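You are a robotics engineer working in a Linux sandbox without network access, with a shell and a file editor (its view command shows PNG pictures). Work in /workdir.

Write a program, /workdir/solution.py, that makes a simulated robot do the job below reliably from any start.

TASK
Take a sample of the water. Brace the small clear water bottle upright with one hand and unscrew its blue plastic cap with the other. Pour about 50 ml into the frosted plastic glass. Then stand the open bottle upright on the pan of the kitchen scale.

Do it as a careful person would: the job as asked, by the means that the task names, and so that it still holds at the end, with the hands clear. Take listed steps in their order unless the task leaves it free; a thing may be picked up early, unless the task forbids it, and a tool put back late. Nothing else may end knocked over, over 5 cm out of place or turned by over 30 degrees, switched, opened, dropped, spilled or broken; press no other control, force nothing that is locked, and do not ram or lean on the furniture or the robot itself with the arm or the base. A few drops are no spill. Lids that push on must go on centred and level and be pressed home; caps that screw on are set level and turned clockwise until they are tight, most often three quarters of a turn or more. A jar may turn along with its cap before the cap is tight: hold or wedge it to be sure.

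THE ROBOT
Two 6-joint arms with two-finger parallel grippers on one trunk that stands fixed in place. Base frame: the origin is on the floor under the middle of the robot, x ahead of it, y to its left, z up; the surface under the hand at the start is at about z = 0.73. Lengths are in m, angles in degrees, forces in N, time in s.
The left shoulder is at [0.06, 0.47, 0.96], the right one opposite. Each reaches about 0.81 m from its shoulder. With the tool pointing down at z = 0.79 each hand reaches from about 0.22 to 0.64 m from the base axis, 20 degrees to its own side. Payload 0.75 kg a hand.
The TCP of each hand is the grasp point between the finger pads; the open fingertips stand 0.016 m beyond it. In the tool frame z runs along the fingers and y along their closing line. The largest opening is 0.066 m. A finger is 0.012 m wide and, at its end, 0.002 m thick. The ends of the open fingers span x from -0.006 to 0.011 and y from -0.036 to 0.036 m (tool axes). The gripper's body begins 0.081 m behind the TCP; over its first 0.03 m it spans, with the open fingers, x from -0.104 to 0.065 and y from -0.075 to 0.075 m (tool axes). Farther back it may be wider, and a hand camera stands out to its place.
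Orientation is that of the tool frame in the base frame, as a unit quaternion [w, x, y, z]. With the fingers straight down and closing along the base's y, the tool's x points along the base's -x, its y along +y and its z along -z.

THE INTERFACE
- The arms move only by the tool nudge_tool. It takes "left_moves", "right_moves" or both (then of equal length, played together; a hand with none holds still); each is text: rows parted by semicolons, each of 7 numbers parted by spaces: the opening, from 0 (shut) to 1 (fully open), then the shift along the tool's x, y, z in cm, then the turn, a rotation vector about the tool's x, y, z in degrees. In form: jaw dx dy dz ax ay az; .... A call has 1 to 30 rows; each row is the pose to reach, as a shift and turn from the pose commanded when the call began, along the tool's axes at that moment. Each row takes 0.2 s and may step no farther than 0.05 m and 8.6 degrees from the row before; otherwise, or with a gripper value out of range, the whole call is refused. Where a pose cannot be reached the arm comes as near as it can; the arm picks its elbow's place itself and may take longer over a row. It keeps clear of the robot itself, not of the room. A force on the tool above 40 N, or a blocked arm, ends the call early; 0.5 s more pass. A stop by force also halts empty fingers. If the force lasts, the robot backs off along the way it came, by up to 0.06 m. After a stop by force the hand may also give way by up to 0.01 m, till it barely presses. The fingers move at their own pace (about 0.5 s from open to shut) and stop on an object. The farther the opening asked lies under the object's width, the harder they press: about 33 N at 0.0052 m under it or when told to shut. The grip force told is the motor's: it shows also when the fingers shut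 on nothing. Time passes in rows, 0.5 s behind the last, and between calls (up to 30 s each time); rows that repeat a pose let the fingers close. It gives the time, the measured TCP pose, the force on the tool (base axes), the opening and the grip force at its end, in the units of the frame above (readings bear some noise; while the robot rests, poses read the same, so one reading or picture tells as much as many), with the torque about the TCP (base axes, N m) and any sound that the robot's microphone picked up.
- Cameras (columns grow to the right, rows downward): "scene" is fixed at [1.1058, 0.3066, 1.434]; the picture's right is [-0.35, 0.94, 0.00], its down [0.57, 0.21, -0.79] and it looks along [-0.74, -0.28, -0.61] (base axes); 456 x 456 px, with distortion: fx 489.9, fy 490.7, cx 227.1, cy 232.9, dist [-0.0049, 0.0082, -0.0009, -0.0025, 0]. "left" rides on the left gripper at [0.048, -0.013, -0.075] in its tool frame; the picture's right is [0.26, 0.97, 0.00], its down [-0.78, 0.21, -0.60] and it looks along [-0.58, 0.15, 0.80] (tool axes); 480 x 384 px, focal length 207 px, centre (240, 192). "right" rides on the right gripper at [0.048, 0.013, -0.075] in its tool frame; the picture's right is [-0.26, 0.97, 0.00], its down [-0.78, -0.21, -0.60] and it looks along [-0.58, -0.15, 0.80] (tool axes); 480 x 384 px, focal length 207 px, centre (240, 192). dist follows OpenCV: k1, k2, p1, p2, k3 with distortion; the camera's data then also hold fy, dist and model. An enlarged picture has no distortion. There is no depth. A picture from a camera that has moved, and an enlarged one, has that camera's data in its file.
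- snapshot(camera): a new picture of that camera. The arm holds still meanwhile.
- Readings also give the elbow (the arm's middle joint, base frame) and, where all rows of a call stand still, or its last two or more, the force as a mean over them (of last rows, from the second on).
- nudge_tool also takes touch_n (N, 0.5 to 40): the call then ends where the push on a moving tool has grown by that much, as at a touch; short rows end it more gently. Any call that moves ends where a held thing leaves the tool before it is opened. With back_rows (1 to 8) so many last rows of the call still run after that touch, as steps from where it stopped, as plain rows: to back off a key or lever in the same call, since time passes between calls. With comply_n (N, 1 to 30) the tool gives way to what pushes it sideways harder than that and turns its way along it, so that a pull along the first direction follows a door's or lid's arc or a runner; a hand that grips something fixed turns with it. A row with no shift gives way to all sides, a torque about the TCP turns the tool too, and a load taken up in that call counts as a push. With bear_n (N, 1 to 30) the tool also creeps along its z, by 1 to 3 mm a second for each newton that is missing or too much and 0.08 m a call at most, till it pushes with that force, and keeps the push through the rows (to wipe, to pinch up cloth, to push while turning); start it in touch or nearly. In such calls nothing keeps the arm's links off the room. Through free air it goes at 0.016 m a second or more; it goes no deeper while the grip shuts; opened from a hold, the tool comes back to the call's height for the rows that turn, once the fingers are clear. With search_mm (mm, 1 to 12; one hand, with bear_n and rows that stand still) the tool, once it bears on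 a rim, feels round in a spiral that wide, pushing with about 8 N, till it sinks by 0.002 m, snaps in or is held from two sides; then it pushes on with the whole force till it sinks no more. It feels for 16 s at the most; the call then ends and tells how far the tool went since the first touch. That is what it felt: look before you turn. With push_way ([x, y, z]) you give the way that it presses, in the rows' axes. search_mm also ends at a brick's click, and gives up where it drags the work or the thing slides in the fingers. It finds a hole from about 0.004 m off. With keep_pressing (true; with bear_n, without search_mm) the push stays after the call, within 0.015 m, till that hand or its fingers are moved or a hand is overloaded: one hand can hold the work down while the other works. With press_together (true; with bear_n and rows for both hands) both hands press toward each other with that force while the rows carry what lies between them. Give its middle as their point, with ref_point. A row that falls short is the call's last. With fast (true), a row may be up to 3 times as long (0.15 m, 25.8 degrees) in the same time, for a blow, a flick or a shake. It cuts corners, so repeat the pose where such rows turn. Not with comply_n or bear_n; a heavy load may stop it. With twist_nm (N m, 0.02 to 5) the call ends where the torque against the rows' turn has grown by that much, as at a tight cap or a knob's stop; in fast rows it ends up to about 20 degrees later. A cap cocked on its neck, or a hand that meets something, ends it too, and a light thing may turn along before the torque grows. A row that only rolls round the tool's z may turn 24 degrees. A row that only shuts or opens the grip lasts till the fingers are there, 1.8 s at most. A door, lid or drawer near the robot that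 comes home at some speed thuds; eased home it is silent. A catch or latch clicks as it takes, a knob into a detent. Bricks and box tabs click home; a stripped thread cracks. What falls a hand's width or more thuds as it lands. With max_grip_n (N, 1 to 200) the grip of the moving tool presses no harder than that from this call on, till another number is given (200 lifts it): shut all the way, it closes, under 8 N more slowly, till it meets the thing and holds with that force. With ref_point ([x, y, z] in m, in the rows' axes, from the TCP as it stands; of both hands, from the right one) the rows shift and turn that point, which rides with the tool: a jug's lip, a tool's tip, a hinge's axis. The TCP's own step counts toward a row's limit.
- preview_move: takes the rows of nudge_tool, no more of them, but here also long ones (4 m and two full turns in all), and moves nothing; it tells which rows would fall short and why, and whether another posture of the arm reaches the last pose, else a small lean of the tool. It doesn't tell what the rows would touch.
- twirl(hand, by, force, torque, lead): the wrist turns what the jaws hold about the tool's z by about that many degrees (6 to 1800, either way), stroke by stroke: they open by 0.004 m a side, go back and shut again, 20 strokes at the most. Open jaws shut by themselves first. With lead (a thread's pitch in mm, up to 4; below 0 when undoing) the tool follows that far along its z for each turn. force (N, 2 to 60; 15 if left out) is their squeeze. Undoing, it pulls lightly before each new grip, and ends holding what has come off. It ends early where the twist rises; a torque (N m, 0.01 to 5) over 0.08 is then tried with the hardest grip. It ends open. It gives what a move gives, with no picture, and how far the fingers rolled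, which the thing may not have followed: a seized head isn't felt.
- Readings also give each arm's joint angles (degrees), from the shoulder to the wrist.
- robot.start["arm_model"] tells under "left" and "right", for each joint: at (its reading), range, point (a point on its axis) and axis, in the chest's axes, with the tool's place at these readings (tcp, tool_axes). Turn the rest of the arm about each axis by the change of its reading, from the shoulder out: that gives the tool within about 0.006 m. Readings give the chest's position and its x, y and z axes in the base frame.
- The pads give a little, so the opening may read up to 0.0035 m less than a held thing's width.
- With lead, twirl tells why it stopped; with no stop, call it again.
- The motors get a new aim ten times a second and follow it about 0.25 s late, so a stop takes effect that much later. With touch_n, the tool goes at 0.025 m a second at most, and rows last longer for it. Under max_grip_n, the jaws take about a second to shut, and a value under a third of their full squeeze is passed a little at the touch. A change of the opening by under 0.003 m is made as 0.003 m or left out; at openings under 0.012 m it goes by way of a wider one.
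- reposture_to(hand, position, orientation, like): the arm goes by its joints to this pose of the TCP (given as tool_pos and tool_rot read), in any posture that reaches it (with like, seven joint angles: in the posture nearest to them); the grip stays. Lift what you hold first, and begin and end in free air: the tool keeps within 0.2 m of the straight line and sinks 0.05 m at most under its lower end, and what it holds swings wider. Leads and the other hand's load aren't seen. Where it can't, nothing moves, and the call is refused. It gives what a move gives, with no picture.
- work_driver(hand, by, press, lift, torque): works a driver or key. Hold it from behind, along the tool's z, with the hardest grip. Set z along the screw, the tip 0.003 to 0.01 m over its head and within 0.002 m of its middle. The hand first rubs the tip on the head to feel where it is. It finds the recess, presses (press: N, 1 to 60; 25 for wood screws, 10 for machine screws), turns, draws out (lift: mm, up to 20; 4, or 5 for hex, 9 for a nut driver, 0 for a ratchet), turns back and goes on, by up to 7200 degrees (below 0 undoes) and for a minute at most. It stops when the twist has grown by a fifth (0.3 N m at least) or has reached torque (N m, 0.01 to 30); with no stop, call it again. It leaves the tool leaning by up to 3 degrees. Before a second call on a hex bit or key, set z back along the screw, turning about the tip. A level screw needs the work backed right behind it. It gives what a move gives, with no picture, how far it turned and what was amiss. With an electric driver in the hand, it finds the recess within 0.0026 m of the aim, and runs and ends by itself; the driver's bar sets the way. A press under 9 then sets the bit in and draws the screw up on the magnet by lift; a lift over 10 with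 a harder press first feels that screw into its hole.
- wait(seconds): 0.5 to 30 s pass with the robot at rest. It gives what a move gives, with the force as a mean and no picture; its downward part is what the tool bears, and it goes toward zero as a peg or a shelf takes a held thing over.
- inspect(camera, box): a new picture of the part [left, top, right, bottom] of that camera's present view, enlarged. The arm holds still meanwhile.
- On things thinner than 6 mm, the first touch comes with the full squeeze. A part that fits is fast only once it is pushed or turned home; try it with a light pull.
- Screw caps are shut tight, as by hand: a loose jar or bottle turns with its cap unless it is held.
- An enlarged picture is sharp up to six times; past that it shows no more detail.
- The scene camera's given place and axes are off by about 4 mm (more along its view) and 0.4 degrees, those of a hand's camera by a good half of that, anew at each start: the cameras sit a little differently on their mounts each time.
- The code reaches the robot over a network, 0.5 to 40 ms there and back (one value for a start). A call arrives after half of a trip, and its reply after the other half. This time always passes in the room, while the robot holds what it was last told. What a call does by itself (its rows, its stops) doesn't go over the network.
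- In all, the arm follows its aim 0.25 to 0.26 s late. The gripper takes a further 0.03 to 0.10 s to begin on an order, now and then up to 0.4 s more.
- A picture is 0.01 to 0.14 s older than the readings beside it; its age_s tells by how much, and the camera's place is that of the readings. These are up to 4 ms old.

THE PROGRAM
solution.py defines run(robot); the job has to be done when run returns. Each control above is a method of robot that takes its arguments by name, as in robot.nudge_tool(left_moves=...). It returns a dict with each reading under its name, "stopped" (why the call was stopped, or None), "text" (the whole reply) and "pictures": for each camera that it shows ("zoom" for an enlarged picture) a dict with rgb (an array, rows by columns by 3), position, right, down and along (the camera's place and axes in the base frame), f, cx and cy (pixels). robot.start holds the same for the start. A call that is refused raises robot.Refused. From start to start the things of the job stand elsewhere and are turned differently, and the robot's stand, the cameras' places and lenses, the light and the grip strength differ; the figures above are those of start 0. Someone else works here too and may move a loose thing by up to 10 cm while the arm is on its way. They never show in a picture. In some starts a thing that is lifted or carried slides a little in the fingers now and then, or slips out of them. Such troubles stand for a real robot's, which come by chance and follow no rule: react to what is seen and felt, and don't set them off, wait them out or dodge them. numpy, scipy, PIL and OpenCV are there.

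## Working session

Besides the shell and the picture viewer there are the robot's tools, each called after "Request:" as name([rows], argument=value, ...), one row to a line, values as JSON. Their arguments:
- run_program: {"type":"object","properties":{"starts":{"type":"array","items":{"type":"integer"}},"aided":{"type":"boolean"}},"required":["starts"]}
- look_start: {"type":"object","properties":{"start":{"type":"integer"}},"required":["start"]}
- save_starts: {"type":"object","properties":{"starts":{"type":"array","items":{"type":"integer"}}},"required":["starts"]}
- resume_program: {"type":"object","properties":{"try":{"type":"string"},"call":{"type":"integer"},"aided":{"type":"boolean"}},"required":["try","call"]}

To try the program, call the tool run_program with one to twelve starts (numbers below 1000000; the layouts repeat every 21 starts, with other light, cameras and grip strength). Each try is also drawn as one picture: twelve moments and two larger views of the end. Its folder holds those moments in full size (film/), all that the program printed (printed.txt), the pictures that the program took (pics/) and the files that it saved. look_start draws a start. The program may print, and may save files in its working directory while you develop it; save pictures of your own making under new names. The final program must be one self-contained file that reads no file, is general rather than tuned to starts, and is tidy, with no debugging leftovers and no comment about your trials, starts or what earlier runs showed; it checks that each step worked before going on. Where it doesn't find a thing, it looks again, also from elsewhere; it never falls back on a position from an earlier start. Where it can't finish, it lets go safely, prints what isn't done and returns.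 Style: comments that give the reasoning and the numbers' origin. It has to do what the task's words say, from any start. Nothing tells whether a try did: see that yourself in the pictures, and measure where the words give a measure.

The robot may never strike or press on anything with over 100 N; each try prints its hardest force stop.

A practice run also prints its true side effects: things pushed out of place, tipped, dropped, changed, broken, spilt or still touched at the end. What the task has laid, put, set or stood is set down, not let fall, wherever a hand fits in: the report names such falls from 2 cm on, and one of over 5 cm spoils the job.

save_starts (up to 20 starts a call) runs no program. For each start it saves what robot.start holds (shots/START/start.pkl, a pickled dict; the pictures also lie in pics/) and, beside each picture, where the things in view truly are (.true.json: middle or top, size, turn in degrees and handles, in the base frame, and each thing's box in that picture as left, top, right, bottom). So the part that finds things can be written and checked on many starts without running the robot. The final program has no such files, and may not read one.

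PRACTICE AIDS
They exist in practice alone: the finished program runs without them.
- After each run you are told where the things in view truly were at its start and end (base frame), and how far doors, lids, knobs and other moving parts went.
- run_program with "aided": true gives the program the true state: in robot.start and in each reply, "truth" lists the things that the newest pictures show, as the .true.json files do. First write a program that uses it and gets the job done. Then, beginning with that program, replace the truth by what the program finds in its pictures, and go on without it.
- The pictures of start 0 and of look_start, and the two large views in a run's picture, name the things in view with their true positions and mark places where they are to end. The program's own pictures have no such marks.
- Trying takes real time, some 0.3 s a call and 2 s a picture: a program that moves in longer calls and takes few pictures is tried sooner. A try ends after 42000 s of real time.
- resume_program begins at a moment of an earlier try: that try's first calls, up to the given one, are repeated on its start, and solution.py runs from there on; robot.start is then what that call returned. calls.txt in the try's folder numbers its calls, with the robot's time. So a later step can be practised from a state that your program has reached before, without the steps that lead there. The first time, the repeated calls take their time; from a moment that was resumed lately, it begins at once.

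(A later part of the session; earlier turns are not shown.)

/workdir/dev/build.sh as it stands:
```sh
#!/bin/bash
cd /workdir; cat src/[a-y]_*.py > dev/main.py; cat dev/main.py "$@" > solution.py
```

View /tmp/m.png

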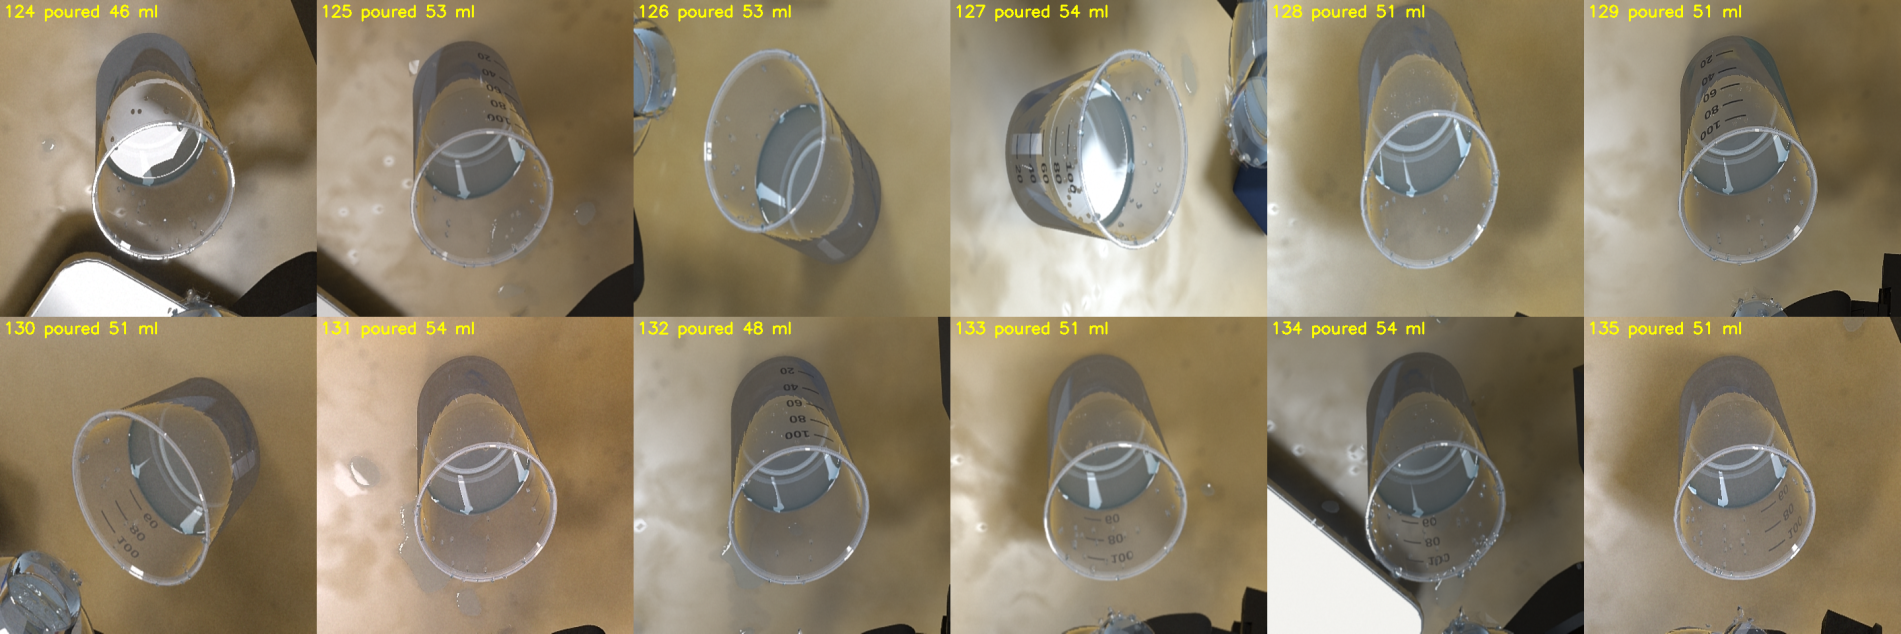

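```bash
cd /workdir && grep -n -B3 -A6 RAISE runs/043_start128/log.txt | cut -c1-200 | head -50; echo ------; grep -n -B3 -A6 RAISE runs/043_start135/log.txt | cut -c1-200 | head -60; echo; grep -h NEW runs/043_*/log.txt | cut -c1-160 | head -40
```

```text
71-#75 t=82.9   r.move at [400.  15. 933.] off [-1.9 -1.5 -8.3] dq [ 0.1  0.4  0.6  0.  -0.1  0.2] sag [-0.  -2.1 -0.5  0.2 -0.3 -0.4] gap 0.0296 F [-3.0, -3.5, -11.4] q [56. 35. 67. -1. 55.  0.]
72-#77 t=84.7   r.settle at [402.  17. 940.] off [-0.5  1.  -0.9] dq [ 0.1  0.2 -0.1  0.  -0.  -0.1] sag [-0.  -2.5 -0.3  0.1 -0.4 -0.1] gap 0.0296 F [16.4, 23.8, -1.6] q [56. 34. 66. -1. 55. -0.]
73-   TEXT 78 ['stopped in row 7 (right hand): the held thing left the tool; the commanded pose is now the measured one']
74:   RAISE move the right arm stopped: stopped in row 7 (right hand): the held thing left the tool; the commanded pose is now the measured one
75-#79 t=88.1   r.swing at [395. -63. 953.] off [0.1 0.4 1.3] dq [-0.  -0.1 -0.1  0.1  0.  -0.1] sag [-0.  -2.5 -0.3  0.1 -0.4 -0.1] gap 0.0 F [6.5, 8.2, -2.6] q [51. 19. 89. -1. 46. -5.]
76-#80 t=90.0   r.release at [395. -62. 955.] off [0.4 1.3 3.1] dq [-0.  -0.3 -0.   0.3 -0.3 -0.2] sag [-0.  -2.5 -0.3  0.1 -0.4 -0.1] gap 0.0655 F [7.6, 9.4, -2.1] q [51. 19. 89. -0. 46. -5.]
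77-#81 t=91.8   r.move at [ 394.  -65. 1021.] off [-0.5 -1.2  9.5] dq [-0.  -1.2  0.3 -0.1 -0.3 -0.1] sag [-0.  -1.6 -0.6  0.2 -0.1 -0. ] gap 0.0655 F [-1.4, -0.6, -8.7] q [51. 15. 81. -1. 56. -5.]
78:   RAISE move_bottle the right arm stopped: stopped in row 7 (right hand): the held thing left the tool; the commanded pose is now the measured one
79-#82 t=95.1   r.glide at [ 357. -419. 1058.] off [ 1.3 -0.8  8.3] dq [-0.2 -0.8 -0.8  0.   0.2 -0.2] sag [ 0.1 -1.   0.1  0.2 -0.3  0.2] gap 0.0655 F [13.5, 3.5, 4.9] q [ 11. -12. 103.  -1.  88.  -0
80-#82 t=95.1 >> locate cap (<<run_path>.Arm object at 0x7fb3abfca350>,)
81-#83 t=95.2 sight scene cap True  miss 0.6 err [nan nan nan]
82-#83 t=95.2 << locate None bottle None None None @ None
83-#83 t=95.2 >> locate glass (<<run_path>.Arm object at 0x7fb3abfca350>,)
84-#84 t=95.3 sight scene glass True  miss 0.4 err [nan nan nan]
------
71-#73 t=85.7   r.move at [434. -58. 938.] off [-0.1 -0.6 -3.1] dq [-0.1  0.3  0.   0.3  0.1 -0.2] sag [ 0.1 -2.  -0.6 -0.3 -0.1  0.2] gap 0.0293 F [-2.0, -2.3, -12.3] q [48. 32. 68.  0. 65.  0.]
72-#74 t=86.6   r.settle at [434. -58. 939.] off [ 0.4 -0.5 -2. ] dq [ 0.1  0.3 -0.1 -0.5  0.2  0.1] sag [ 0.  -2.2 -0.4  0.1 -0.1  0.1] gap 0.0293 F [-0.2, -1.8, -11.0] q [48. 32. 68. -1. 65.  1.]
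73-   TEXT 75 ['stopped in row 9 (right hand): the held thing left the tool; the commanded pose is now the measured one']
74:   RAISE move the right arm stopped: stopped in row 9 (right hand): the held thing left the tool; the commanded pose is now the measured one
75-#76 t=90.2   r.swing at [ 360. -113.  949.] off [-0.  -0.1  0.1] dq [-0.   0.  -0.1  0.1  0.2 -0.1] sag [ 0.  -2.2 -0.4  0.1 -0.1  0.1] gap 0.0 F [4.3, 5.4, -4.3] q [50. 13. 96. -0. 55.  3.]
76-#77 t=92.2   r.release at [ 361. -112.  950.] off [0.3 0.3 0.9] dq [-0.  -0.1  0.   0.  -0.2 -0. ] sag [ 0.  -2.2 -0.4  0.1 -0.1  0.1] gap 0.0655 F [2.6, 2.8, -7.2] q [50. 13. 96. -0. 54.  3.]
77-#78 t=94.0   r.move at [ 360. -114. 1014.] off [-0.6 -1.4  5.7] dq [-0.  -1.   0.4 -0.  -0.3  0. ] sag [ 0.  -1.5 -0.8  0.1  0.1  0.1] gap 0.0655 F [1.2, 0.7, -9.3] q [50.  9. 88. -0. 65.  3.]
78:   RAISE move_bottle the right arm stopped: stopped in row 9 (right hand): the held thing left the tool; the commanded pose is now the measured one
79-#79 t=97.3   r.glide at [ 355. -416. 1056.] off [-0.   1.8  6.2] dq [ 0.3 -0.8 -0.4  0.1 -0.   0.4] sag [-0.2 -0.8 -0.5  0.   0.2 -0.2] gap 0.0655 F [15.4, 3.4, 5.3] q [ 10. -13. 104.   0.  86.   0
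80-#79 t=97.3 >> locate cap (<<run_path>.Arm object at 0x7f470adba350>,)
81-#80 t=97.4 sight scene cap True  miss 0.1 err [nan nan nan]
82-#80 t=97.4 << locate None bottle None None None @ None
83-#80 t=97.4 >> locate glass (<<run_path>.Arm object at 0x7f470adba350>,)
84-#81 t=97.6 sight scene glass True  miss 0.3 err [nan nan nan]

#1 t=0.1 sight scene cap True NEW miss 0.2 err [nan nan nan]
#2 t=0.3 sight scene glass True NEW miss 0.3 err [nan nan nan]
#3 t=1.4 sight scene scale True NEW miss 0.0 err [nan nan nan]
#283 t=227.1 sight scene scale True NEW miss 0.0 err [nan nan nan]
#1 t=0.1 sight scene cap True NEW miss 0.3 err [nan nan nan]
#2 t=0.3 sight scene glass True NEW miss 0.5 err [nan nan nan]
#3 t=1.4 sight scene scale True NEW miss 0.0 err [nan nan nan]
#1 t=0.1 sight scene cap True NEW miss 0.4 err [nan nan nan]
#2 t=0.3 sight scene glass True NEW miss 0.3 err [nan nan nan]
#3 t=1.4 sight scene scale True NEW miss 0.0 err [nan nan nan]
#1 t=0.1 sight scene cap True NEW miss 0.4 err [nan nan nan]
#2 t=0.3 sight scene glass True NEW miss 0.6 err [nan nan nan]
#3 t=1.5 sight scene scale True NEW miss 0.0 err [nan nan nan]
#1 t=0.1 sight scene cap True NEW miss 0.7 err [nan nan nan]
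#2 t=0.4 sight scene glass True NEW miss 0.2 err [nan nan nan]
#3 t=1.5 sight scene scale True NEW miss 0.0 err [nan nan nan]
#2 t=0.1 sight scene cap True NEW miss 0.5 err [nan nan nan]
#3 t=0.3 sight scene glass True NEW miss 0.2 err [nan nan nan]
#4 t=1.4 sight scene scale True NEW miss 0.0 err [nan nan nan]
#1 t=0.1 sight scene cap True NEW miss 0.2 err [nan nan nan]
#2 t=0.3 sight scene glass True NEW miss 0.2 err [nan nan nan]
#3 t=1.4 sight scene scale True NEW miss 0.0 err [nan nan nan]
#1 t=0.1 sight scene cap True NEW miss 0.6 err [nan nan nan]
#2 t=0.3 sight scene glass True NEW miss 0.1 err [nan nan nan]
#3 t=1.5 sight scene scale True NEW miss 0.0 err [nan nan nan]
#1 t=0.1 sight scene cap True NEW miss 0.9 err [nan nan nan]
#2 t=0.3 sight scene glass True NEW miss 0.7 err [nan nan nan]
#3 t=1.5 sight scene scale True NEW miss 0.0 err [nan nan nan]
#1 t=0.1 sight scene cap True NEW miss 0.6 err [nan nan nan]
#2 t=0.3 sight scene glass True NEW miss 0.8 err [nan nan nan]
#3 t=1.4 sight scene scale True NEW miss 0.0 err [nan nan nan]
#1 t=0.1 sight scene cap True NEW miss 0.3 err [nan nan nan]
#2 t=0.3 sight scene glass True NEW miss 0.5 err [nan nan nan]
#3 t=1.5 sight scene scale True NEW miss 0.0 err [nan nan nan]
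#1 t=0.1 sight scene cap True NEW miss 0.3 err [nan nan nan]
#2 t=0.3 sight scene glass True NEW miss 0.1 err [nan nan nan]
#3 t=1.4 sight scene scale True NEW miss 0.0 err [nan nan nan]
```

```bash
cd /workdir && cat src/a_head.py src/g_job.py | head -420
```

```text
"""Take a water sample: open the bottle, pour 50 ml into the glass, stand the bottle on the scale.

The left hand braces, pours and sets down, because only it reaches both the glass and the scale.
The right hand unscrews the cap and then lends its camera to watch the water rise. Lengths are in
m, volumes in ml, and angles in degrees except for joint angles and rotation vectors (radians).
"""
import collections
import contextlib
import copy
import itertools
import time

import cv2
import numpy as np
from scipy.ndimage import correlate1d, median_filter
from scipy.optimize import least_squares
from scipy.spatial import cKDTree
from scipy.spatial.transform import Rotation

SAMPLE_ML = 50.0
TABLE = 0.73
UP = np.array([0.0, 0.0, 1.0])

# Sizes of the things, measured on the things themselves; heights count from each one's foot.
BOTTLE_RADIUS, BOTTLE_HEIGHT, MOUTH_RADIUS = 0.031, 0.192, 0.012
FLANGE_RADIUS, FLANGE_HEIGHT = 0.0159, 0.177  # the ring on the neck, under the cap
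CAP_RADIUS, CAP_HEIGHT, CAP_MIDDLE = 0.015, 0.0155, 0.188
LABEL_RADIUS, LABEL_HEIGHT, LABEL_MIDDLE = 0.0306, 0.054, 0.101
GLASS_RIM_RADIUS, GLASS_FOOT_RADIUS, GLASS_HEIGHT = 0.0283, 0.0235, 0.0655
SCALE_WIDTH, SCALE_LENGTH, SCALE_HEIGHT = 0.17, 0.22, 0.018
PAN_SHIFT = 0.018  # the pan's middle lies this far from the scale's, away from the display

# The level at which each thing is sighted: the cap's middle, the glass's rim, the scale's top.
LEVEL = {"cap": TABLE + CAP_MIDDLE, "glass": TABLE + GLASS_HEIGHT, "scale": TABLE + SCALE_HEIGHT}

# Middle and half size of the stretch of table that the hands can reach.
REACH_MIDDLE, REACH_HALF = np.array([0.5, 0.0]), np.array([0.33, 0.55])


class Unfinished(Exception):
    """A step failed for good."""


# ---------------------------------------------------------------------------------- geometry

def unit(vector):
    return vector / np.linalg.norm(vector, axis=-1, keepdims=True)


def rotation(vector):
    return cv2.Rodrigues(np.asarray(vector, float))[0]


def rotation_vector(matrix):
    return Rotation.from_matrix(matrix).as_rotvec()


def heading(azimuth):
    """The level unit vector that points this many degrees left of straight ahead."""
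    return np.array([np.cos(np.radians(azimuth)), np.sin(np.radians(azimuth)), 0.0])


def azimuth_of(vector):
    return np.degrees(np.arctan2(vector[1], vector[0]))


def tool_axes(azimuth, pitch):
    """A tool that points along a heading, pitched down, with its closing line level."""
    y = heading(azimuth + 90)
    z = heading(azimuth) * np.cos(np.radians(pitch)) - UP * np.sin(np.radians(pitch))
    return np.column_stack([np.cross(y, z), y, z])


def ring(radius, height=0.0, count=48):
    angles = np.linspace(0, 2 * np.pi, count, endpoint=False)
    return np.column_stack([radius * np.cos(angles), radius * np.sin(angles), np.full(count, height)])


def level_grid(middle, half, height, cell):
    """Points on a level plane, indexed [along x, along y]."""
    half = np.broadcast_to(half, 2)
    x, y = (np.arange(middle[i] - half[i], middle[i] + half[i], cell) for i in (0, 1))
    return np.stack(np.broadcast_arrays(x[:, None], y[None, :], height), axis=-1)


def gap_on_table(a, b):
    return np.linalg.norm((a - b)[..., :2], axis=-1)


# ---------------------------------------------------------------------------------- the job

BODY_FORCE, CAP_FORCE = 28, 25  # N: enough for a hand-tight cap, and the bottle's thin wall still springs back
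GRIP_HEIGHT = 0.105  # on the label, as near the water's middle as the camera below the hand allows
GRIP_PITCH = 10  # takes the wrist 2 cm over the glass, should that stand behind the hand
CAP_REACH = 0.011  # the cap's middle beyond the TCP, so that the fingertips miss the neck's ring
LOW_CARRY = 0.013  # of the shut bottle's foot: just clear, since it hangs by its cap alone
HIGH_CARRY = 0.1  # of the open bottle's foot: 3 cm over the glass
EASY_STRETCH = 0.66  # from the left shoulder; 5 cm farther out it can stall under the full bottle
START_TILT, LAST_TILT = 40, 100  # a nearly full bottle begins to pour at 50, an empty one ends at 100
FINE_TILT = 76  # from here on the water's surface is over 70 cm2, so that small steps are needed
ENOUGH_ML = SAMPLE_ML - 4  # the least that can be added is about 8 ml
SINK = 0.006  # a thing is set down this far past where it should bear; the soft arm then presses with a few N
STOP_LAG = 0.5  # s that water still comes: the arm's delay of 0.25, tipping back, and the fall

# A pour: the azimuth that the bottle tips toward, the tool's before it tips, and the least height of both.
Plan = collections.namedtuple("Plan", "toward azimuth floor")


def on_table(point, height=0.0):
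    return np.append(point[:2], TABLE + height)


class Job:
    def __init__(self, robot):
        self.bench = Bench(robot)
        self.left, self.right, self.where = self.bench.left, self.bench.right, self.bench.where
        self.left_is_level = False
        self.hold = None  # while the left hand has the bottle
        self.spot = self.azimuth = None  # where the left hand took it, and from which way
        self.gauge = Gauge(self.bench)

    # ------------------------------------------------------------------ getting ready

    def look_round(self):
        bench = self.bench
        missing = [thing for thing in LEVEL if not bench.search("scene", thing, bench.first["scene"])]
        for arm in (self.left, self.right):
            bench.park(arm)
            bench.overviews.append(bench.snapshot(arm.side))
        bench.overviews.append(bench.snapshot("scene"))
        for thing in missing:
            bench.locate(thing, (self.left, self.right), bench.overviews[-1])
        bench.survey(self.left, 4)
        bench.survey(self.right, 3)

    def grip_pose(self, foot, azimuth, back=0.0, rise=0.0):
        """The left hand nearly level at the bottle on this foot, its pads 5 mm past the widest line."""
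        return foot + UP * (GRIP_HEIGHT + rise) + heading(azimuth) * (0.005 - back), tool_axes(azimuth, GRIP_PITCH)

    def way_in(self, table, foot, spare):
        """The best azimuth for the left hand to come to a bottle on this foot or leave it, and its worth.

        The worth is the hand's clearance up to 28 mm, less a little for a turned wrist.
        """
        best = (None, 0.0)
        for swivel in (0, 10, -10, 20, -20, 30, -30):
            azimuth = self.left.bearing(foot) + swivel
            low = [self.grip_pose(foot, azimuth, back) for back in (0.0, 0.045, 0.09)]
            high = [self.grip_pose(foot, azimuth, rise=HIGH_CARRY), self.grip_pose(foot, azimuth, 0.14, 0.2)]
            worth = min(0.028, *(table.clearance(place + HAND @ axes.T) for place, axes in low)) - 0.0002 * abs(swivel)
            if worth > best[1] and self.left.solve(low + high, self.left.posture(foot, -50), spare):
                best = (azimuth, worth)
        return best

    def approach(self, table, cap, wanted):
        """The way in to the bottle under this cap, if it is worth enough and the cap can be turned there."""
        if self.right.from_above(cap + UP * 0.09, spare=6) is not None:
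            azimuth, worth = self.way_in(table, on_table(cap), spare=8)
            if worth > wanted:
                return azimuth, worth
        return None, -np.inf

    def overstretch(self, point):
        return max(0.0, gap_on_table(point, self.left.shoulder) - EASY_STRETCH)

    def work_spot(self, table):
        """The nearest bare spot, with a clear way to it, where both hands can work on the bottle."""
        cap, best = self.where("cap"), (None, -np.inf)
        spots = level_grid(REACH_MIDDLE, REACH_HALF, LEVEL["cap"], 0.025).reshape(-1, 3)
        spots = spots[(table.room(spots) > BOTTLE_RADIUS + 0.035) & (gap_on_table(spots, self.right.shoulder) < 0.52)
                      & (gap_on_table(spots, self.left.shoulder) < 0.74)]
        for spot in spots[np.argsort(gap_on_table(spots, cap))]:
            # 1 cm of clearance is worth a way of 25 cm, or 5 cm of overstretch.
            toll = 0.04 * gap_on_table(spot, cap) + 0.2 * self.overstretch(spot)
            way = table.room(np.linspace(cap, spot, 30))
            if 0.028 - toll > best[1] and way.min() > min(BOTTLE_RADIUS + 0.02, way[0] - 0.003):
                worth = self.approach(table, spot, 0.008)[1] - toll
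                if worth > best[1]:
                    best = (spot, worth)
        if best[0] is None:
            raise Unfinished("there is no free spot where both hands reach the bottle")
        return best[0]

    def take_cap(self, pitch, roll, force):
        """Shut the right hand on the cap, correcting by its camera on the way down.

        Returns False, with the hand above the bottle, if the cap is not where it was expected.
        """
        arm, bench, planned = self.right, self.bench, self.where("cap")
        above = arm.from_above(planned + UP * 0.1, pitch, roll)
        if above is None:
            return False
        arm.glide(above)
        axes = arm.pose(above)[1]
        for rise in (0.1, 0.04, 0.0):
            arm.move(self.where("cap") - axes[:, 2] * CAP_REACH + UP * rise * 0.9, axes, step=0.012)
            arm.settle(0.001 + 0.04 * rise)
            if not bench.sight("right", "cap", half=0.04) or gap_on_table(self.where("cap"), planned) > 0.025:
                arm.move(*arm.pose(above))
                return False
        arm.move(self.where("cap") - axes[:, 2] * CAP_REACH, axes)
        arm.settle()
        arm.grip(force)
        if not self.holds_cap():
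            arm.release()
            arm.move(*arm.pose(above))
            return False
        return True

    def holds_cap(self):
        return abs(self.right.gap - 2 * CAP_RADIUS) < 0.006

    def move_bottle(self, spot):
        """Carry the shut bottle by its cap, just clear of the table."""
        arm, cap = self.right, self.where("cap")
        # A leaning hand reaches farther; it leans enough to keep the elbow well bent, if it can.
        pitch = next((pitch for spare, flattest in ((35, 55), (10, 40)) for pitch in range(90, flattest - 1, -5)
                      if all(arm.from_above(end + UP * 0.1, pitch, spare=spare) is not None for end in (cap, spot))),
                     None)
        if pitch is None:
            raise Unfinished("the bottle is out of the right hand's reach")
        if not self.take_cap(pitch, 0, CAP_FORCE):
            return
        axes = tool_axes(arm.bearing(spot), pitch)
        place = spot - axes[:, 2] * CAP_REACH
        try:
            arm.shift(UP * LOW_CARRY, step=0.005)
            arm.settle(0.003)
            arm.move(place + UP * LOW_CARRY, axes, step=0.012)
            arm.settle(0.003)
            arm.move(place - UP * SINK, step=0.004, free=False)
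            arm.sink()
        finally:
            arm.release()
            place, axes = arm.pose()
            self.bench.calibration.new_spot("cap", place + axes[:, 2] * CAP_REACH)
            arm.shift(UP * 0.06, step=0.015)
        self.bench.sight("right", "cap")

    # ------------------------------------------------------------------ bracing and opening

    def level_left_hand(self, azimuth):
        """Turn the left hand from pointing down to level, high above the table."""
        arm, place = self.left, on_table(self.left.shoulder + 0.46 * heading(azimuth / 2), SAFE_HEIGHT - TABLE + 0.03)
        arm.swing(arm.solve([(place, tool_axes(azimuth / 2, GRIP_PITCH))], arm.posture(place, -50))[0])
        self.left_is_level = True

    def sight_label(self, foot, half=0.025):
        """The foot of the upright bottle whose label the left camera shows near this foot; or None."""
        label = find_label(self.bench.snapshot("left"), foot + UP * LABEL_MIDDLE, half)
        return None if label is None else np.append(label[:2], foot[2])

    def close_on_bottle(self, foot, azimuth):
        """Come up to the bottle, steering by its label, and shut the left hand. False if it is not there."""
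        arm = self.left
        for back in (0.09, 0.06):
            arm.move(*self.grip_pose(foot, azimuth, back), step=0.02)
            arm.settle(0.002)
            foot = self.sight_label(foot)
            if foot is None:
                return False
        arm.move(*self.grip_pose(foot, azimuth, 0.055))
        arm.settle(0.0008)
        arm.move(*self.grip_pose(foot, azimuth), step=0.006)
        arm.grip(BODY_FORCE)
        # The thin wall gives by about 1 cm under the pads.
        if not 0.042 < arm.gap < 2 * BOTTLE_RADIUS + 0.002:
            arm.release()
            arm.move(*self.grip_pose(foot, azimuth, 0.09), step=0.008)
            return False
        self.hold, self.spot, self.azimuth = Hold(self.bench, foot), foot, azimuth
        return True

    def grip_bottle(self, azimuth):
        """Bring the left hand down behind the bottle and take it, unless something has moved meanwhile."""
        arm, bench = self.left, self.bench
        foot, glass = on_table(self.where("cap")), self.where("glass")
        if not self.left_is_level:
            self.level_left_hand(azimuth)
        waiting = arm.solve([self.grip_pose(foot, azimuth, 0.14, 0.2)], arm.posture(foot, -50))[0]
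        arm.glide(waiting)
        try:
            arm.move(*self.grip_pose(foot, azimuth, 0.14, 0.12), step=0.02)  # the camera level with the cap
            bench.sight("scene", "glass", half=0.11)
            seen = bench.sight("left", "cap") or bench.sight("scene", "cap")
            if (seen and gap_on_table(self.where("cap"), foot) < 0.02
                    and gap_on_table(self.where("glass"), glass) < 0.015):
                self.close_on_bottle(on_table(self.where("cap")), azimuth)
        finally:
            if self.hold is None:
                arm.release()
                arm.move(*arm.pose(waiting))

    def brace(self):
        """End with the left hand holding the bottle on the table, where the right can reach its cap."""
        wanted, slack = 0.016, 0.02
        for _ in range(6):
            self.bench.locate("cap", (self.right,))
            self.bench.locate("glass", (self.right,))
            table = FreeTable(self.bench)
            azimuth = self.approach(table, self.where("cap"), wanted)[0]
            if azimuth is None or self.overstretch(self.where("cap")) > slack:
                if self.left_is_level:
                    self.level_left_hand(0.0)
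                try:
                    self.move_bottle(self.work_spot(table))
                finally:
                    self.bench.park(self.right)
                wanted, slack = 0.005, 0.09  # there is no better spot than this one
            else:
                self.grip_bottle(azimuth)
                if self.hold:
                    return
        raise Unfinished("the left hand gets no hold of the bottle")

    def unscrew(self):
        """Turn the cap left by nearly the wrist's whole range, till a light pull lifts it off."""
        arm, turned = self.right, False
        self.bench.calibration.new_spot("cap", self.spot)  # the grip may have shifted it a little
        for force in (CAP_FORCE, CAP_FORCE, 33, 33, 33):  # 33 N is all that the fingers have
            if not self.take_cap(90, -160, force):
                if turned and not self.bench.sight("right", "cap"):
                    print("the cap has fallen off the bottle")
                    return
                continue
            (place, axes), apart, turned = arm.pose(arm.aim), arm.pose()[0] - self.left.pose()[0], True
            try:
                # The thread lifts the cap by 3 to 8 mm, so only 18 mm more between the hands prove it free.
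                arm.follow([(place + UP * 0.005 * share, rotation(UP * np.radians(320) * share) @ axes)
                            for share in np.linspace(0, 1, 44)[1:]], free=False)
                arm.move(place + UP * 0.03, step=0.003, free=False)
                if self.holds_cap() and (arm.pose()[0] - self.left.pose()[0] - apart)[2] > 0.018:
                    arm.shift(UP * 0.04, step=0.012)
                    if self.holds_cap():
                        return
                else:
                    arm.move(place + UP * 0.005, step=0.004, free=False)
            except Interrupted as trouble:
                print("gripping the cap anew:", trouble)
            arm.release()
            arm.move(place + UP * 0.09)
        raise Unfinished("the cap does not come off")

    def lay_cap_down(self):
        """Set the cap on bare table, far enough off for the hand's camera mount to miss the bottle."""
        arm, table, bottle = self.right, FreeTable(self.bench), self.spot
        if not self.holds_cap():
            self.bench.park(arm)
            return
        spots = level_grid(REACH_MIDDLE, REACH_HALF, TABLE + CAP_HEIGHT / 2 + CAP_REACH, 0.02).reshape(-1, 3)
        reach = gap_on_table(spots, arm.shoulder)
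        spots = spots[(reach > 0.3) & (reach < 0.5) & (spots[:, 0] > 0.31) & (gap_on_table(spots, bottle) > 0.2)
                      & (spots[:, 1] < bottle[1])]
        spot = spots[np.argmax(np.minimum(table.room(spots), 0.13) - 0.1 * gap_on_table(spots, bottle))]
        if table.room(spot) < 0.05:
            raise Unfinished("there is no room for the cap")
        arm.glide(arm.from_above(on_table(spot, BOTTLE_HEIGHT + 0.07)))
        arm.move(spot + UP * 0.02)
        arm.settle(0.003)
        arm.move(spot + UP * 0.002, step=0.005, free=False)
        arm.sink()
        arm.release()
        self.bench.park(arm)

    # ------------------------------------------------------------------ the open bottle

    def standing(self, foot, azimuth, plumb=1.0):
        """The left tool's pose for the bottle's foot at a place, with this share of its lean taken out."""
        axes = tool_axes(azimuth, GRIP_PITCH)
        axes = rotation(plumb * Rotation.align_vectors([UP], [axes @ self.hold.axis])[0].as_rotvec()) @ axes
        return foot - axes @ self.hold.foot, axes

    def held_foot(self):
        place, axes = self.left.pose()
        return place + axes @ self.hold.foot

    def carry(self, foot, azimuth, step=0.016, free=True):
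        """Move the open bottle, as plumb as the wrist can make it. At 8 cm a second the water stays calm."""
        for plumb in (1.0, 0.7, 0.4):
            with contextlib.suppress(Unreachable):
                self.left.move(*self.standing(foot, azimuth, plumb), step=step, turn=4, free=free)
                return
        self.left.move(*self.standing(foot, azimuth, 0.0), step=step, turn=4, free=free)

    def check_hold(self):
        self.hold.update()
        if not self.hold.firm:
            raise Interrupted("the bottle has slipped")

    def drawn_in(self, foot):
        """The place toward the left shoulder where lifting gets easy, or as far as the table is bare."""
        way = foot - np.linspace(0, self.overstretch(foot), 8)[:, None] * heading(self.left.bearing(foot))
        bare = np.append(FreeTable(self.bench).room(way[1:]) > BOTTLE_RADIUS + 0.012, False)
        return way[np.argmin(bare)]

    def take_anew(self):
        """Find the open bottle where it left the hand, if need be from other sides, and take it."""
        table = FreeTable(self.bench)
        for swivel, half in ((0, 0.05), (0, 0.11), (15, 0.11), (-15, 0.11)):
            with contextlib.suppress(Unreachable):
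                self.left.move(*self.grip_pose(self.spot, self.azimuth + swivel, 0.13, 0.03), step=0.02)
                self.left.settle(0.003)
                foot = self.sight_label(self.spot, half)
                azimuth = None if foot is None else self.way_in(table, foot, spare=4)[0]
                if azimuth is not None and self.close_on_bottle(foot, azimuth):
                    return
        raise Unfinished("the bottle does not stand where it left the hand")

    def lift(self):
        """Raise the open bottle, looking at its seat on the way, and take it anew if it has slipped."""
        for _ in range(6):
            if self.hold is None:
                self.take_anew()
            try:
                self.check_hold()
                for height in (0.03, HIGH_CARRY):
                    foot = self.held_foot()
                    if foot[2] < TABLE + height - 0.01:
                        self.carry(on_table(self.drawn_in(foot), height), azimuth_of(self.left.pose()[1][:, 2]))
                        self.left.settle(0.004)
```

```bash
cd /workdir && cat src/a_head.py src/g_job.py | tail -n +421
```

```text
                        self.check_hold()
                return
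            except Interrupted as trouble:
                print("taking the bottle anew:", trouble)
                self.put_back()
        raise Unfinished("the bottle cannot be lifted in a firm hold")

    def set_down(self, foot, azimuth):
        """Lower the bottle till its foot bears, which holds the tool back above its aim, and let go."""
        arm = self.left
        if self.held_foot()[2] - foot[2] > 0.03:
            self.carry(foot + UP * 0.025, azimuth)
            arm.settle(0.002)
        for depth in np.arange(SINK, 0.045, SINK):
            self.carry(foot - UP * depth, azimuth, step=0.004, free=False)
            arm.sink()
            if arm.off_aim()[2] > SINK / 2:
                break
        self.let_go_of_bottle()

    def let_go_of_bottle(self):
        """Open the left hand and draw it straight back, as the fingers clear the wall by only 2 mm."""
        self.left.release()
        self.hold = None
        self.left.shift(-0.09 * heading(azimuth_of(self.left.pose(self.left.aim)[1][:, 2])) + UP * 0.005, step=0.008)

    def put_back(self):
        """Stand the bottle where it was taken from; or, if it has dropped out, note where to look for it."""
        self.hold.update()
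        foot = self.held_foot()
        if self.left.gap < MOUTH_RADIUS:
            self.spot = on_table(foot, SCALE_HEIGHT * (gap_on_table(foot, self.where("scale")) < SCALE_WIDTH / 2))
            self.azimuth = azimuth_of(self.left.pose()[1][:, 2])
            self.let_go_of_bottle()
            return
        if gap_on_table(foot, self.spot) > 0.03:
            for place in (foot, self.spot):
                self.carry(on_table(place, HIGH_CARRY), self.azimuth)
        self.set_down(self.spot, self.azimuth)

    def withdraw(self):
        """Take the empty left hand up and back, clear of everything."""
        place, axes = self.left.pose(self.left.aim)
        self.left.move(on_table(place - 0.04 * axes[:, 2], SAFE_HEIGHT - TABLE))

    # ------------------------------------------------------------------ pouring

    def load(self):
        """Points of the left hand and round the held bottle's foot, in the tool's axes."""
        return np.vstack([HAND, self.hold.foot + ring(BOTTLE_RADIUS, count=16) @ self.standing(UP, 0.0)[1]])

    def pouring(self, plan, tilt):
        """The left tool's pose for the bottle tilted by so much with its lip over the glass."""
        way = heading(plan.toward)
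        turn = rotation(np.cross(UP, way) * np.radians(tilt))
        axes = turn @ self.standing(UP, plan.azimuth)[1]
        lip = axes @ self.hold.mouth() + turn @ way * MOUTH_RADIUS
        # The lip keeps 26 mm above the rim, or as much more as keeps hand and foot above the plan's
        # floor. It stops short of the middle by what the stream arcs forward, at 0.09 m/s.
        fall = max(0.026, plan.floor + lip[2] - (self.load() @ axes[2]).min() - GLASS_HEIGHT)
        return on_table(self.where("glass"), GLASS_HEIGHT + fall) - way * 0.09 * np.sqrt(2 * fall / 9.81) - lip, axes

    def beside_glass(self, plan):
        """The foot's place and the tool's azimuth from which the bottle is tipped."""
        return on_table(self.where("glass"), HIGH_CARRY) - 0.075 * heading(plan.toward), plan.azimuth

    def plan_pour(self):
        """A way to pour that clears everything with the lip low, and the right arm's joints to watch it.

        The bottle tips to the hand's right, by a roll of the wrist, and lies on the lower finger.
        Tipping it forward as well raises the gripper's rail, but only the pads' friction holds it that
        way, and from about 30 degrees on it would swivel between them.
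        """
        table, glass, load, choices = FreeTable(self.bench), self.where("glass"), self.load(), []
        for swivel, forward, floor in itertools.product(range(-36, 61, 12), (0, 12), (0.033, 0.048, 0.065)):
            azimuth = self.left.bearing(glass) + swivel
            plan = Plan(azimuth - 90 + forward, azimuth, floor)
            poses = [self.pouring(plan, tilt) for tilt in (START_TILT, 55, 70, 85, LAST_TILT)]
            room = min(table.clearance(place + load @ axes.T) for place, axes in poses)
            if room > 0.012:
                toll = 0.3 * poses[3][0][2] + 0.00005 * abs(swivel) + 0.0002 * forward
                choices.append((min(room, 0.015) - toll, plan, [self.standing(*self.beside_glass(plan))] + poses))
        for _, plan, poses in sorted(choices, key=lambda choice: -choice[0]):
            if self.left.solve(poses, self.left.posture(glass, -50), spare=8):
                lookout = self.lookout(plan)
                if lookout is not None:
                    return plan, lookout
        raise Unfinished("the hands cannot pour and watch where the glass stands")

    def lookout(self, plan):
        """Joints that give the right camera a clear view of the glass past the left hand; or None.

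        From 53 degrees above, the opening shows the far wall right down to the floor. For a far
        glass the hand has to point forward, and then rolls to turn its camera down.
        """
        arm, choices = self.right, []
        middle = on_table(self.where("glass"), 0.03)
        poses = [self.standing(*self.beside_glass(plan))]
        poses += [self.pouring(plan, tilt) for tilt in (START_TILT, 60, 80, 90)]
        left = cKDTree(np.vstack([place + HAND @ axes.T for place, axes in poses]))
        for swivel, pitch, roll in itertools.product(range(-20, 61, 10), range(90, 10, -10), (0, -90, 90, -160, 160)):
            sight = tool_axes(arm.bearing(middle) + swivel, 53)[:, 2]
            eye = middle - 0.36 * sight
            axes = tool_axes(arm.bearing(eye), pitch) @ rotation(UP * np.radians(roll))
            place = eye - axes @ arm.eye
            view = np.linalg.norm(np.cross(left.data - middle, sight), axis=1).min()
            if view > 0.025 and sight @ axes @ arm.eye_axes[:, 2] > np.cos(np.radians(33)):
                apart = left.query(place + HAND @ axes.T)[0].min()
                toll = 0.0001 * abs(swivel) + 0.00002 * (90 - pitch + abs(roll))
                if apart > 0.035:
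                    choices.append((min(view, 0.045) + min(apart, 0.06) - toll, place, axes, roll))
        for spare, (_, place, axes, roll) in itertools.product((30, 4), sorted(choices, key=lambda choice: -choice[0])):
            path = arm.solve([(place, axes)], arm.posture(place, 60, roll), spare)
            if path and self.bench.in_sight(arm, path[0], "glass"):
                return path[0]
        return None

    def pour(self):
        """Bring the bottle and the right camera to the glass, fill that, and right the bottle again."""
        bench = self.bench
        if self.gauge.volume > ENOUGH_ML:
            return
        self.lift()
        bench.search("scene", "glass")
        glass, (plan, lookout) = self.where("glass"), self.plan_pour()
        self.carry(*self.beside_glass(plan))
        try:
            self.right.glide(lookout)
            self.right.settle(0.004)
            if not bench.search("right", "glass"):
                bench.locate("glass", (self.right,))
                raise Interrupted("the glass was not under the bottle")
            if gap_on_table(self.where("glass"), glass) > 0.015:
                raise Interrupted("the glass has moved")
            self.check_hold()
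            try:
                self.left.move(*self.pouring(plan, START_TILT), step=0.012, turn=5)
                self.left.settle(0.003)
                self.gauge.aim()
                print(f"poured {self.fill(plan):.0f} ml")
            finally:
                self.tip_back(plan, START_TILT)
                self.carry(*self.beside_glass(plan))
        finally:
            bench.park(self.right)

    def tip_back(self, plan, tilt):
        """Come back to this tilt by 7 degrees a row, with the lip kept over the glass for the last drops."""
        now = np.degrees(np.arccos(min(1.0, (self.left.pose(self.left.aim)[1] @ self.hold.axis)[2])))
        if now > tilt + 1:
            tilts = np.linspace(now, tilt, int(np.ceil((now - tilt) / 7.5)) + 1)[1:]
            self.left.follow([self.pouring(plan, each) for each in tilts], hold=0)

    def tip_on(self, plan, tilt):
        """Tip on from this tilt, step by step, till the water is about to reach the mark; returns that tilt.

        Past the first drops each degree lets up to 15 ml more out, and 4 degrees give 10 ml a second.
        """
        stepped, flow = self.bench.now, 0.0
        while tilt < LAST_TILT:
            if flow < 1:
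                self.check_hold()
                self.hold.sight_mouth()
            volume, flow = self.gauge.read()
            missing = SAMPLE_ML - volume
            if missing < 2 + flow * STOP_LAG:  # running water reads about 2 ml low
                return tilt
            if (flow < 1 and volume < 3) or (missing > 3 * flow and self.bench.now > stepped + 1.2):
                tilt += 2 if missing > 25 and tilt < FINE_TILT else 1 if missing > 12 else 0.5
                self.left.follow([self.pouring(plan, tilt)], hold=0)
                stepped = self.bench.now
            else:
                self.bench.pause(0.1)
        raise Unfinished(f"the bottle gave only {self.gauge.volume:.0f} ml")

    def fill(self, plan):
        """Pour, read the calm water, and top it up if it falls short; returns the ml."""
        tilt = START_TILT
        for slack in range(6):  # it gets less particular with each top-up
            tilt = max(self.tip_on(plan, tilt) - 14, START_TILT - 10)  # far enough back to stop the stream at once
            self.tip_back(plan, tilt)
            volume = self.gauge.at_rest()
            if volume > ENOUGH_ML - slack:
                return volume
        raise Unfinished(f"the glass holds only {volume:.0f} ml")

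    # ------------------------------------------------------------------ finishing

    def stand_on_scale(self):
        bench = self.bench
        self.lift()
        try:
            bench.locate("scale", (self.right,))
        except Lost:
            print("the left arm hides the scale; going by where it was last seen")
        pan = self.where("scale")
        azimuth = self.way_in(FreeTable(bench), pan, spare=4)[0]
        if azimuth is None:
            raise Unfinished("the left hand has no way to the scale")
        self.carry(on_table(pan, HIGH_CARRY), azimuth)
        self.check_hold()
        bench.sight("scene", "scale", half=0.11)
        if gap_on_table(self.where("scale"), pan) > 0.015:
            raise Interrupted("the scale has moved")
        self.spot, self.azimuth = self.where("scale"), azimuth
        self.set_down(self.spot, azimuth)
        self.left.move(*self.grip_pose(self.spot, azimuth, 0.09))
        foot = self.sight_label(self.spot)
        self.withdraw()
        if foot is None:
            raise Unfinished("the bottle is not seen upright on the pan")

    def give_up(self):
        """Set down whatever is held and take the hands away, as far as that can be done."""
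        def clear_right_hand():
            if self.hold and self.holds_cap():
                self.lay_cap_down()
            self.right.release()
            self.bench.park(self.right)

        def clear_left_hand():
            if self.hold:
                self.put_back()
            self.withdraw()

        for step in (clear_right_hand, clear_left_hand):
            try:
                persist(step)
            except Unfinished as trouble:
                print("a hand could not be cleared:", trouble)


def persist(step, tries=5):
    """Do a step, and begin it again whenever it is interrupted."""
    for _ in range(tries - 1):
        try:
            return step()
        except Interrupted as trouble:
            print("trying again:", trouble)
    return step()


def run(robot):
    job = Job(robot)
    steps = {"finding the things": job.look_round, "bracing the bottle": job.brace,
             "unscrewing the cap": job.unscrew, "laying the cap down": job.lay_cap_down,
             "pouring the sample": job.pour, "standing the bottle on the scale": job.stand_on_scale}
    for done, step in enumerate(steps.values()):
        try:
            persist(step)
        except Exception as trouble:  # whatever went wrong, the bottle must not stay in the air
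            print(f"giving up: {trouble}. Not done: {', '.join(list(steps)[done:])}")
            job.give_up()
            return
    print("done")
```

```bash
cd /workdir && bash dev/build.sh && cmp solution.py dev/main.py && python -m py_compile solution.py && wc solution.py && (python -m pyflakes solution.py 2>&1 | head) ; grep -nE "open\(|pickle|imwrite|imread|truth|np\.(save|load)|os\.|start [0-9]|trial|debug|TODO" solution.py | head; tail -20 solution.py; cp solution.py dev/final_candidate1.py
```

```text
 1801 11192 93812 solution.py
python3.13: No module named pyflakes
        try:
            return step()
        except Interrupted as trouble:
            print("trying again:", trouble)
    return step()


def run(robot):
    job = Job(robot)
    steps = {"finding the things": job.look_round, "bracing the bottle": job.brace,
             "unscrewing the cap": job.unscrew, "laying the cap down": job.lay_cap_down,
             "pouring the sample": job.pour, "standing the bottle on the scale": job.stand_on_scale}
    for done, step in enumerate(steps.values()):
        try:
            persist(step)
        except Exception as trouble:  # whatever went wrong, the bottle must not stay in the air
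            print(f"giving up: {trouble}. Not done: {', '.join(list(steps)[done:])}")
            job.give_up()
            return
    print("done")
```

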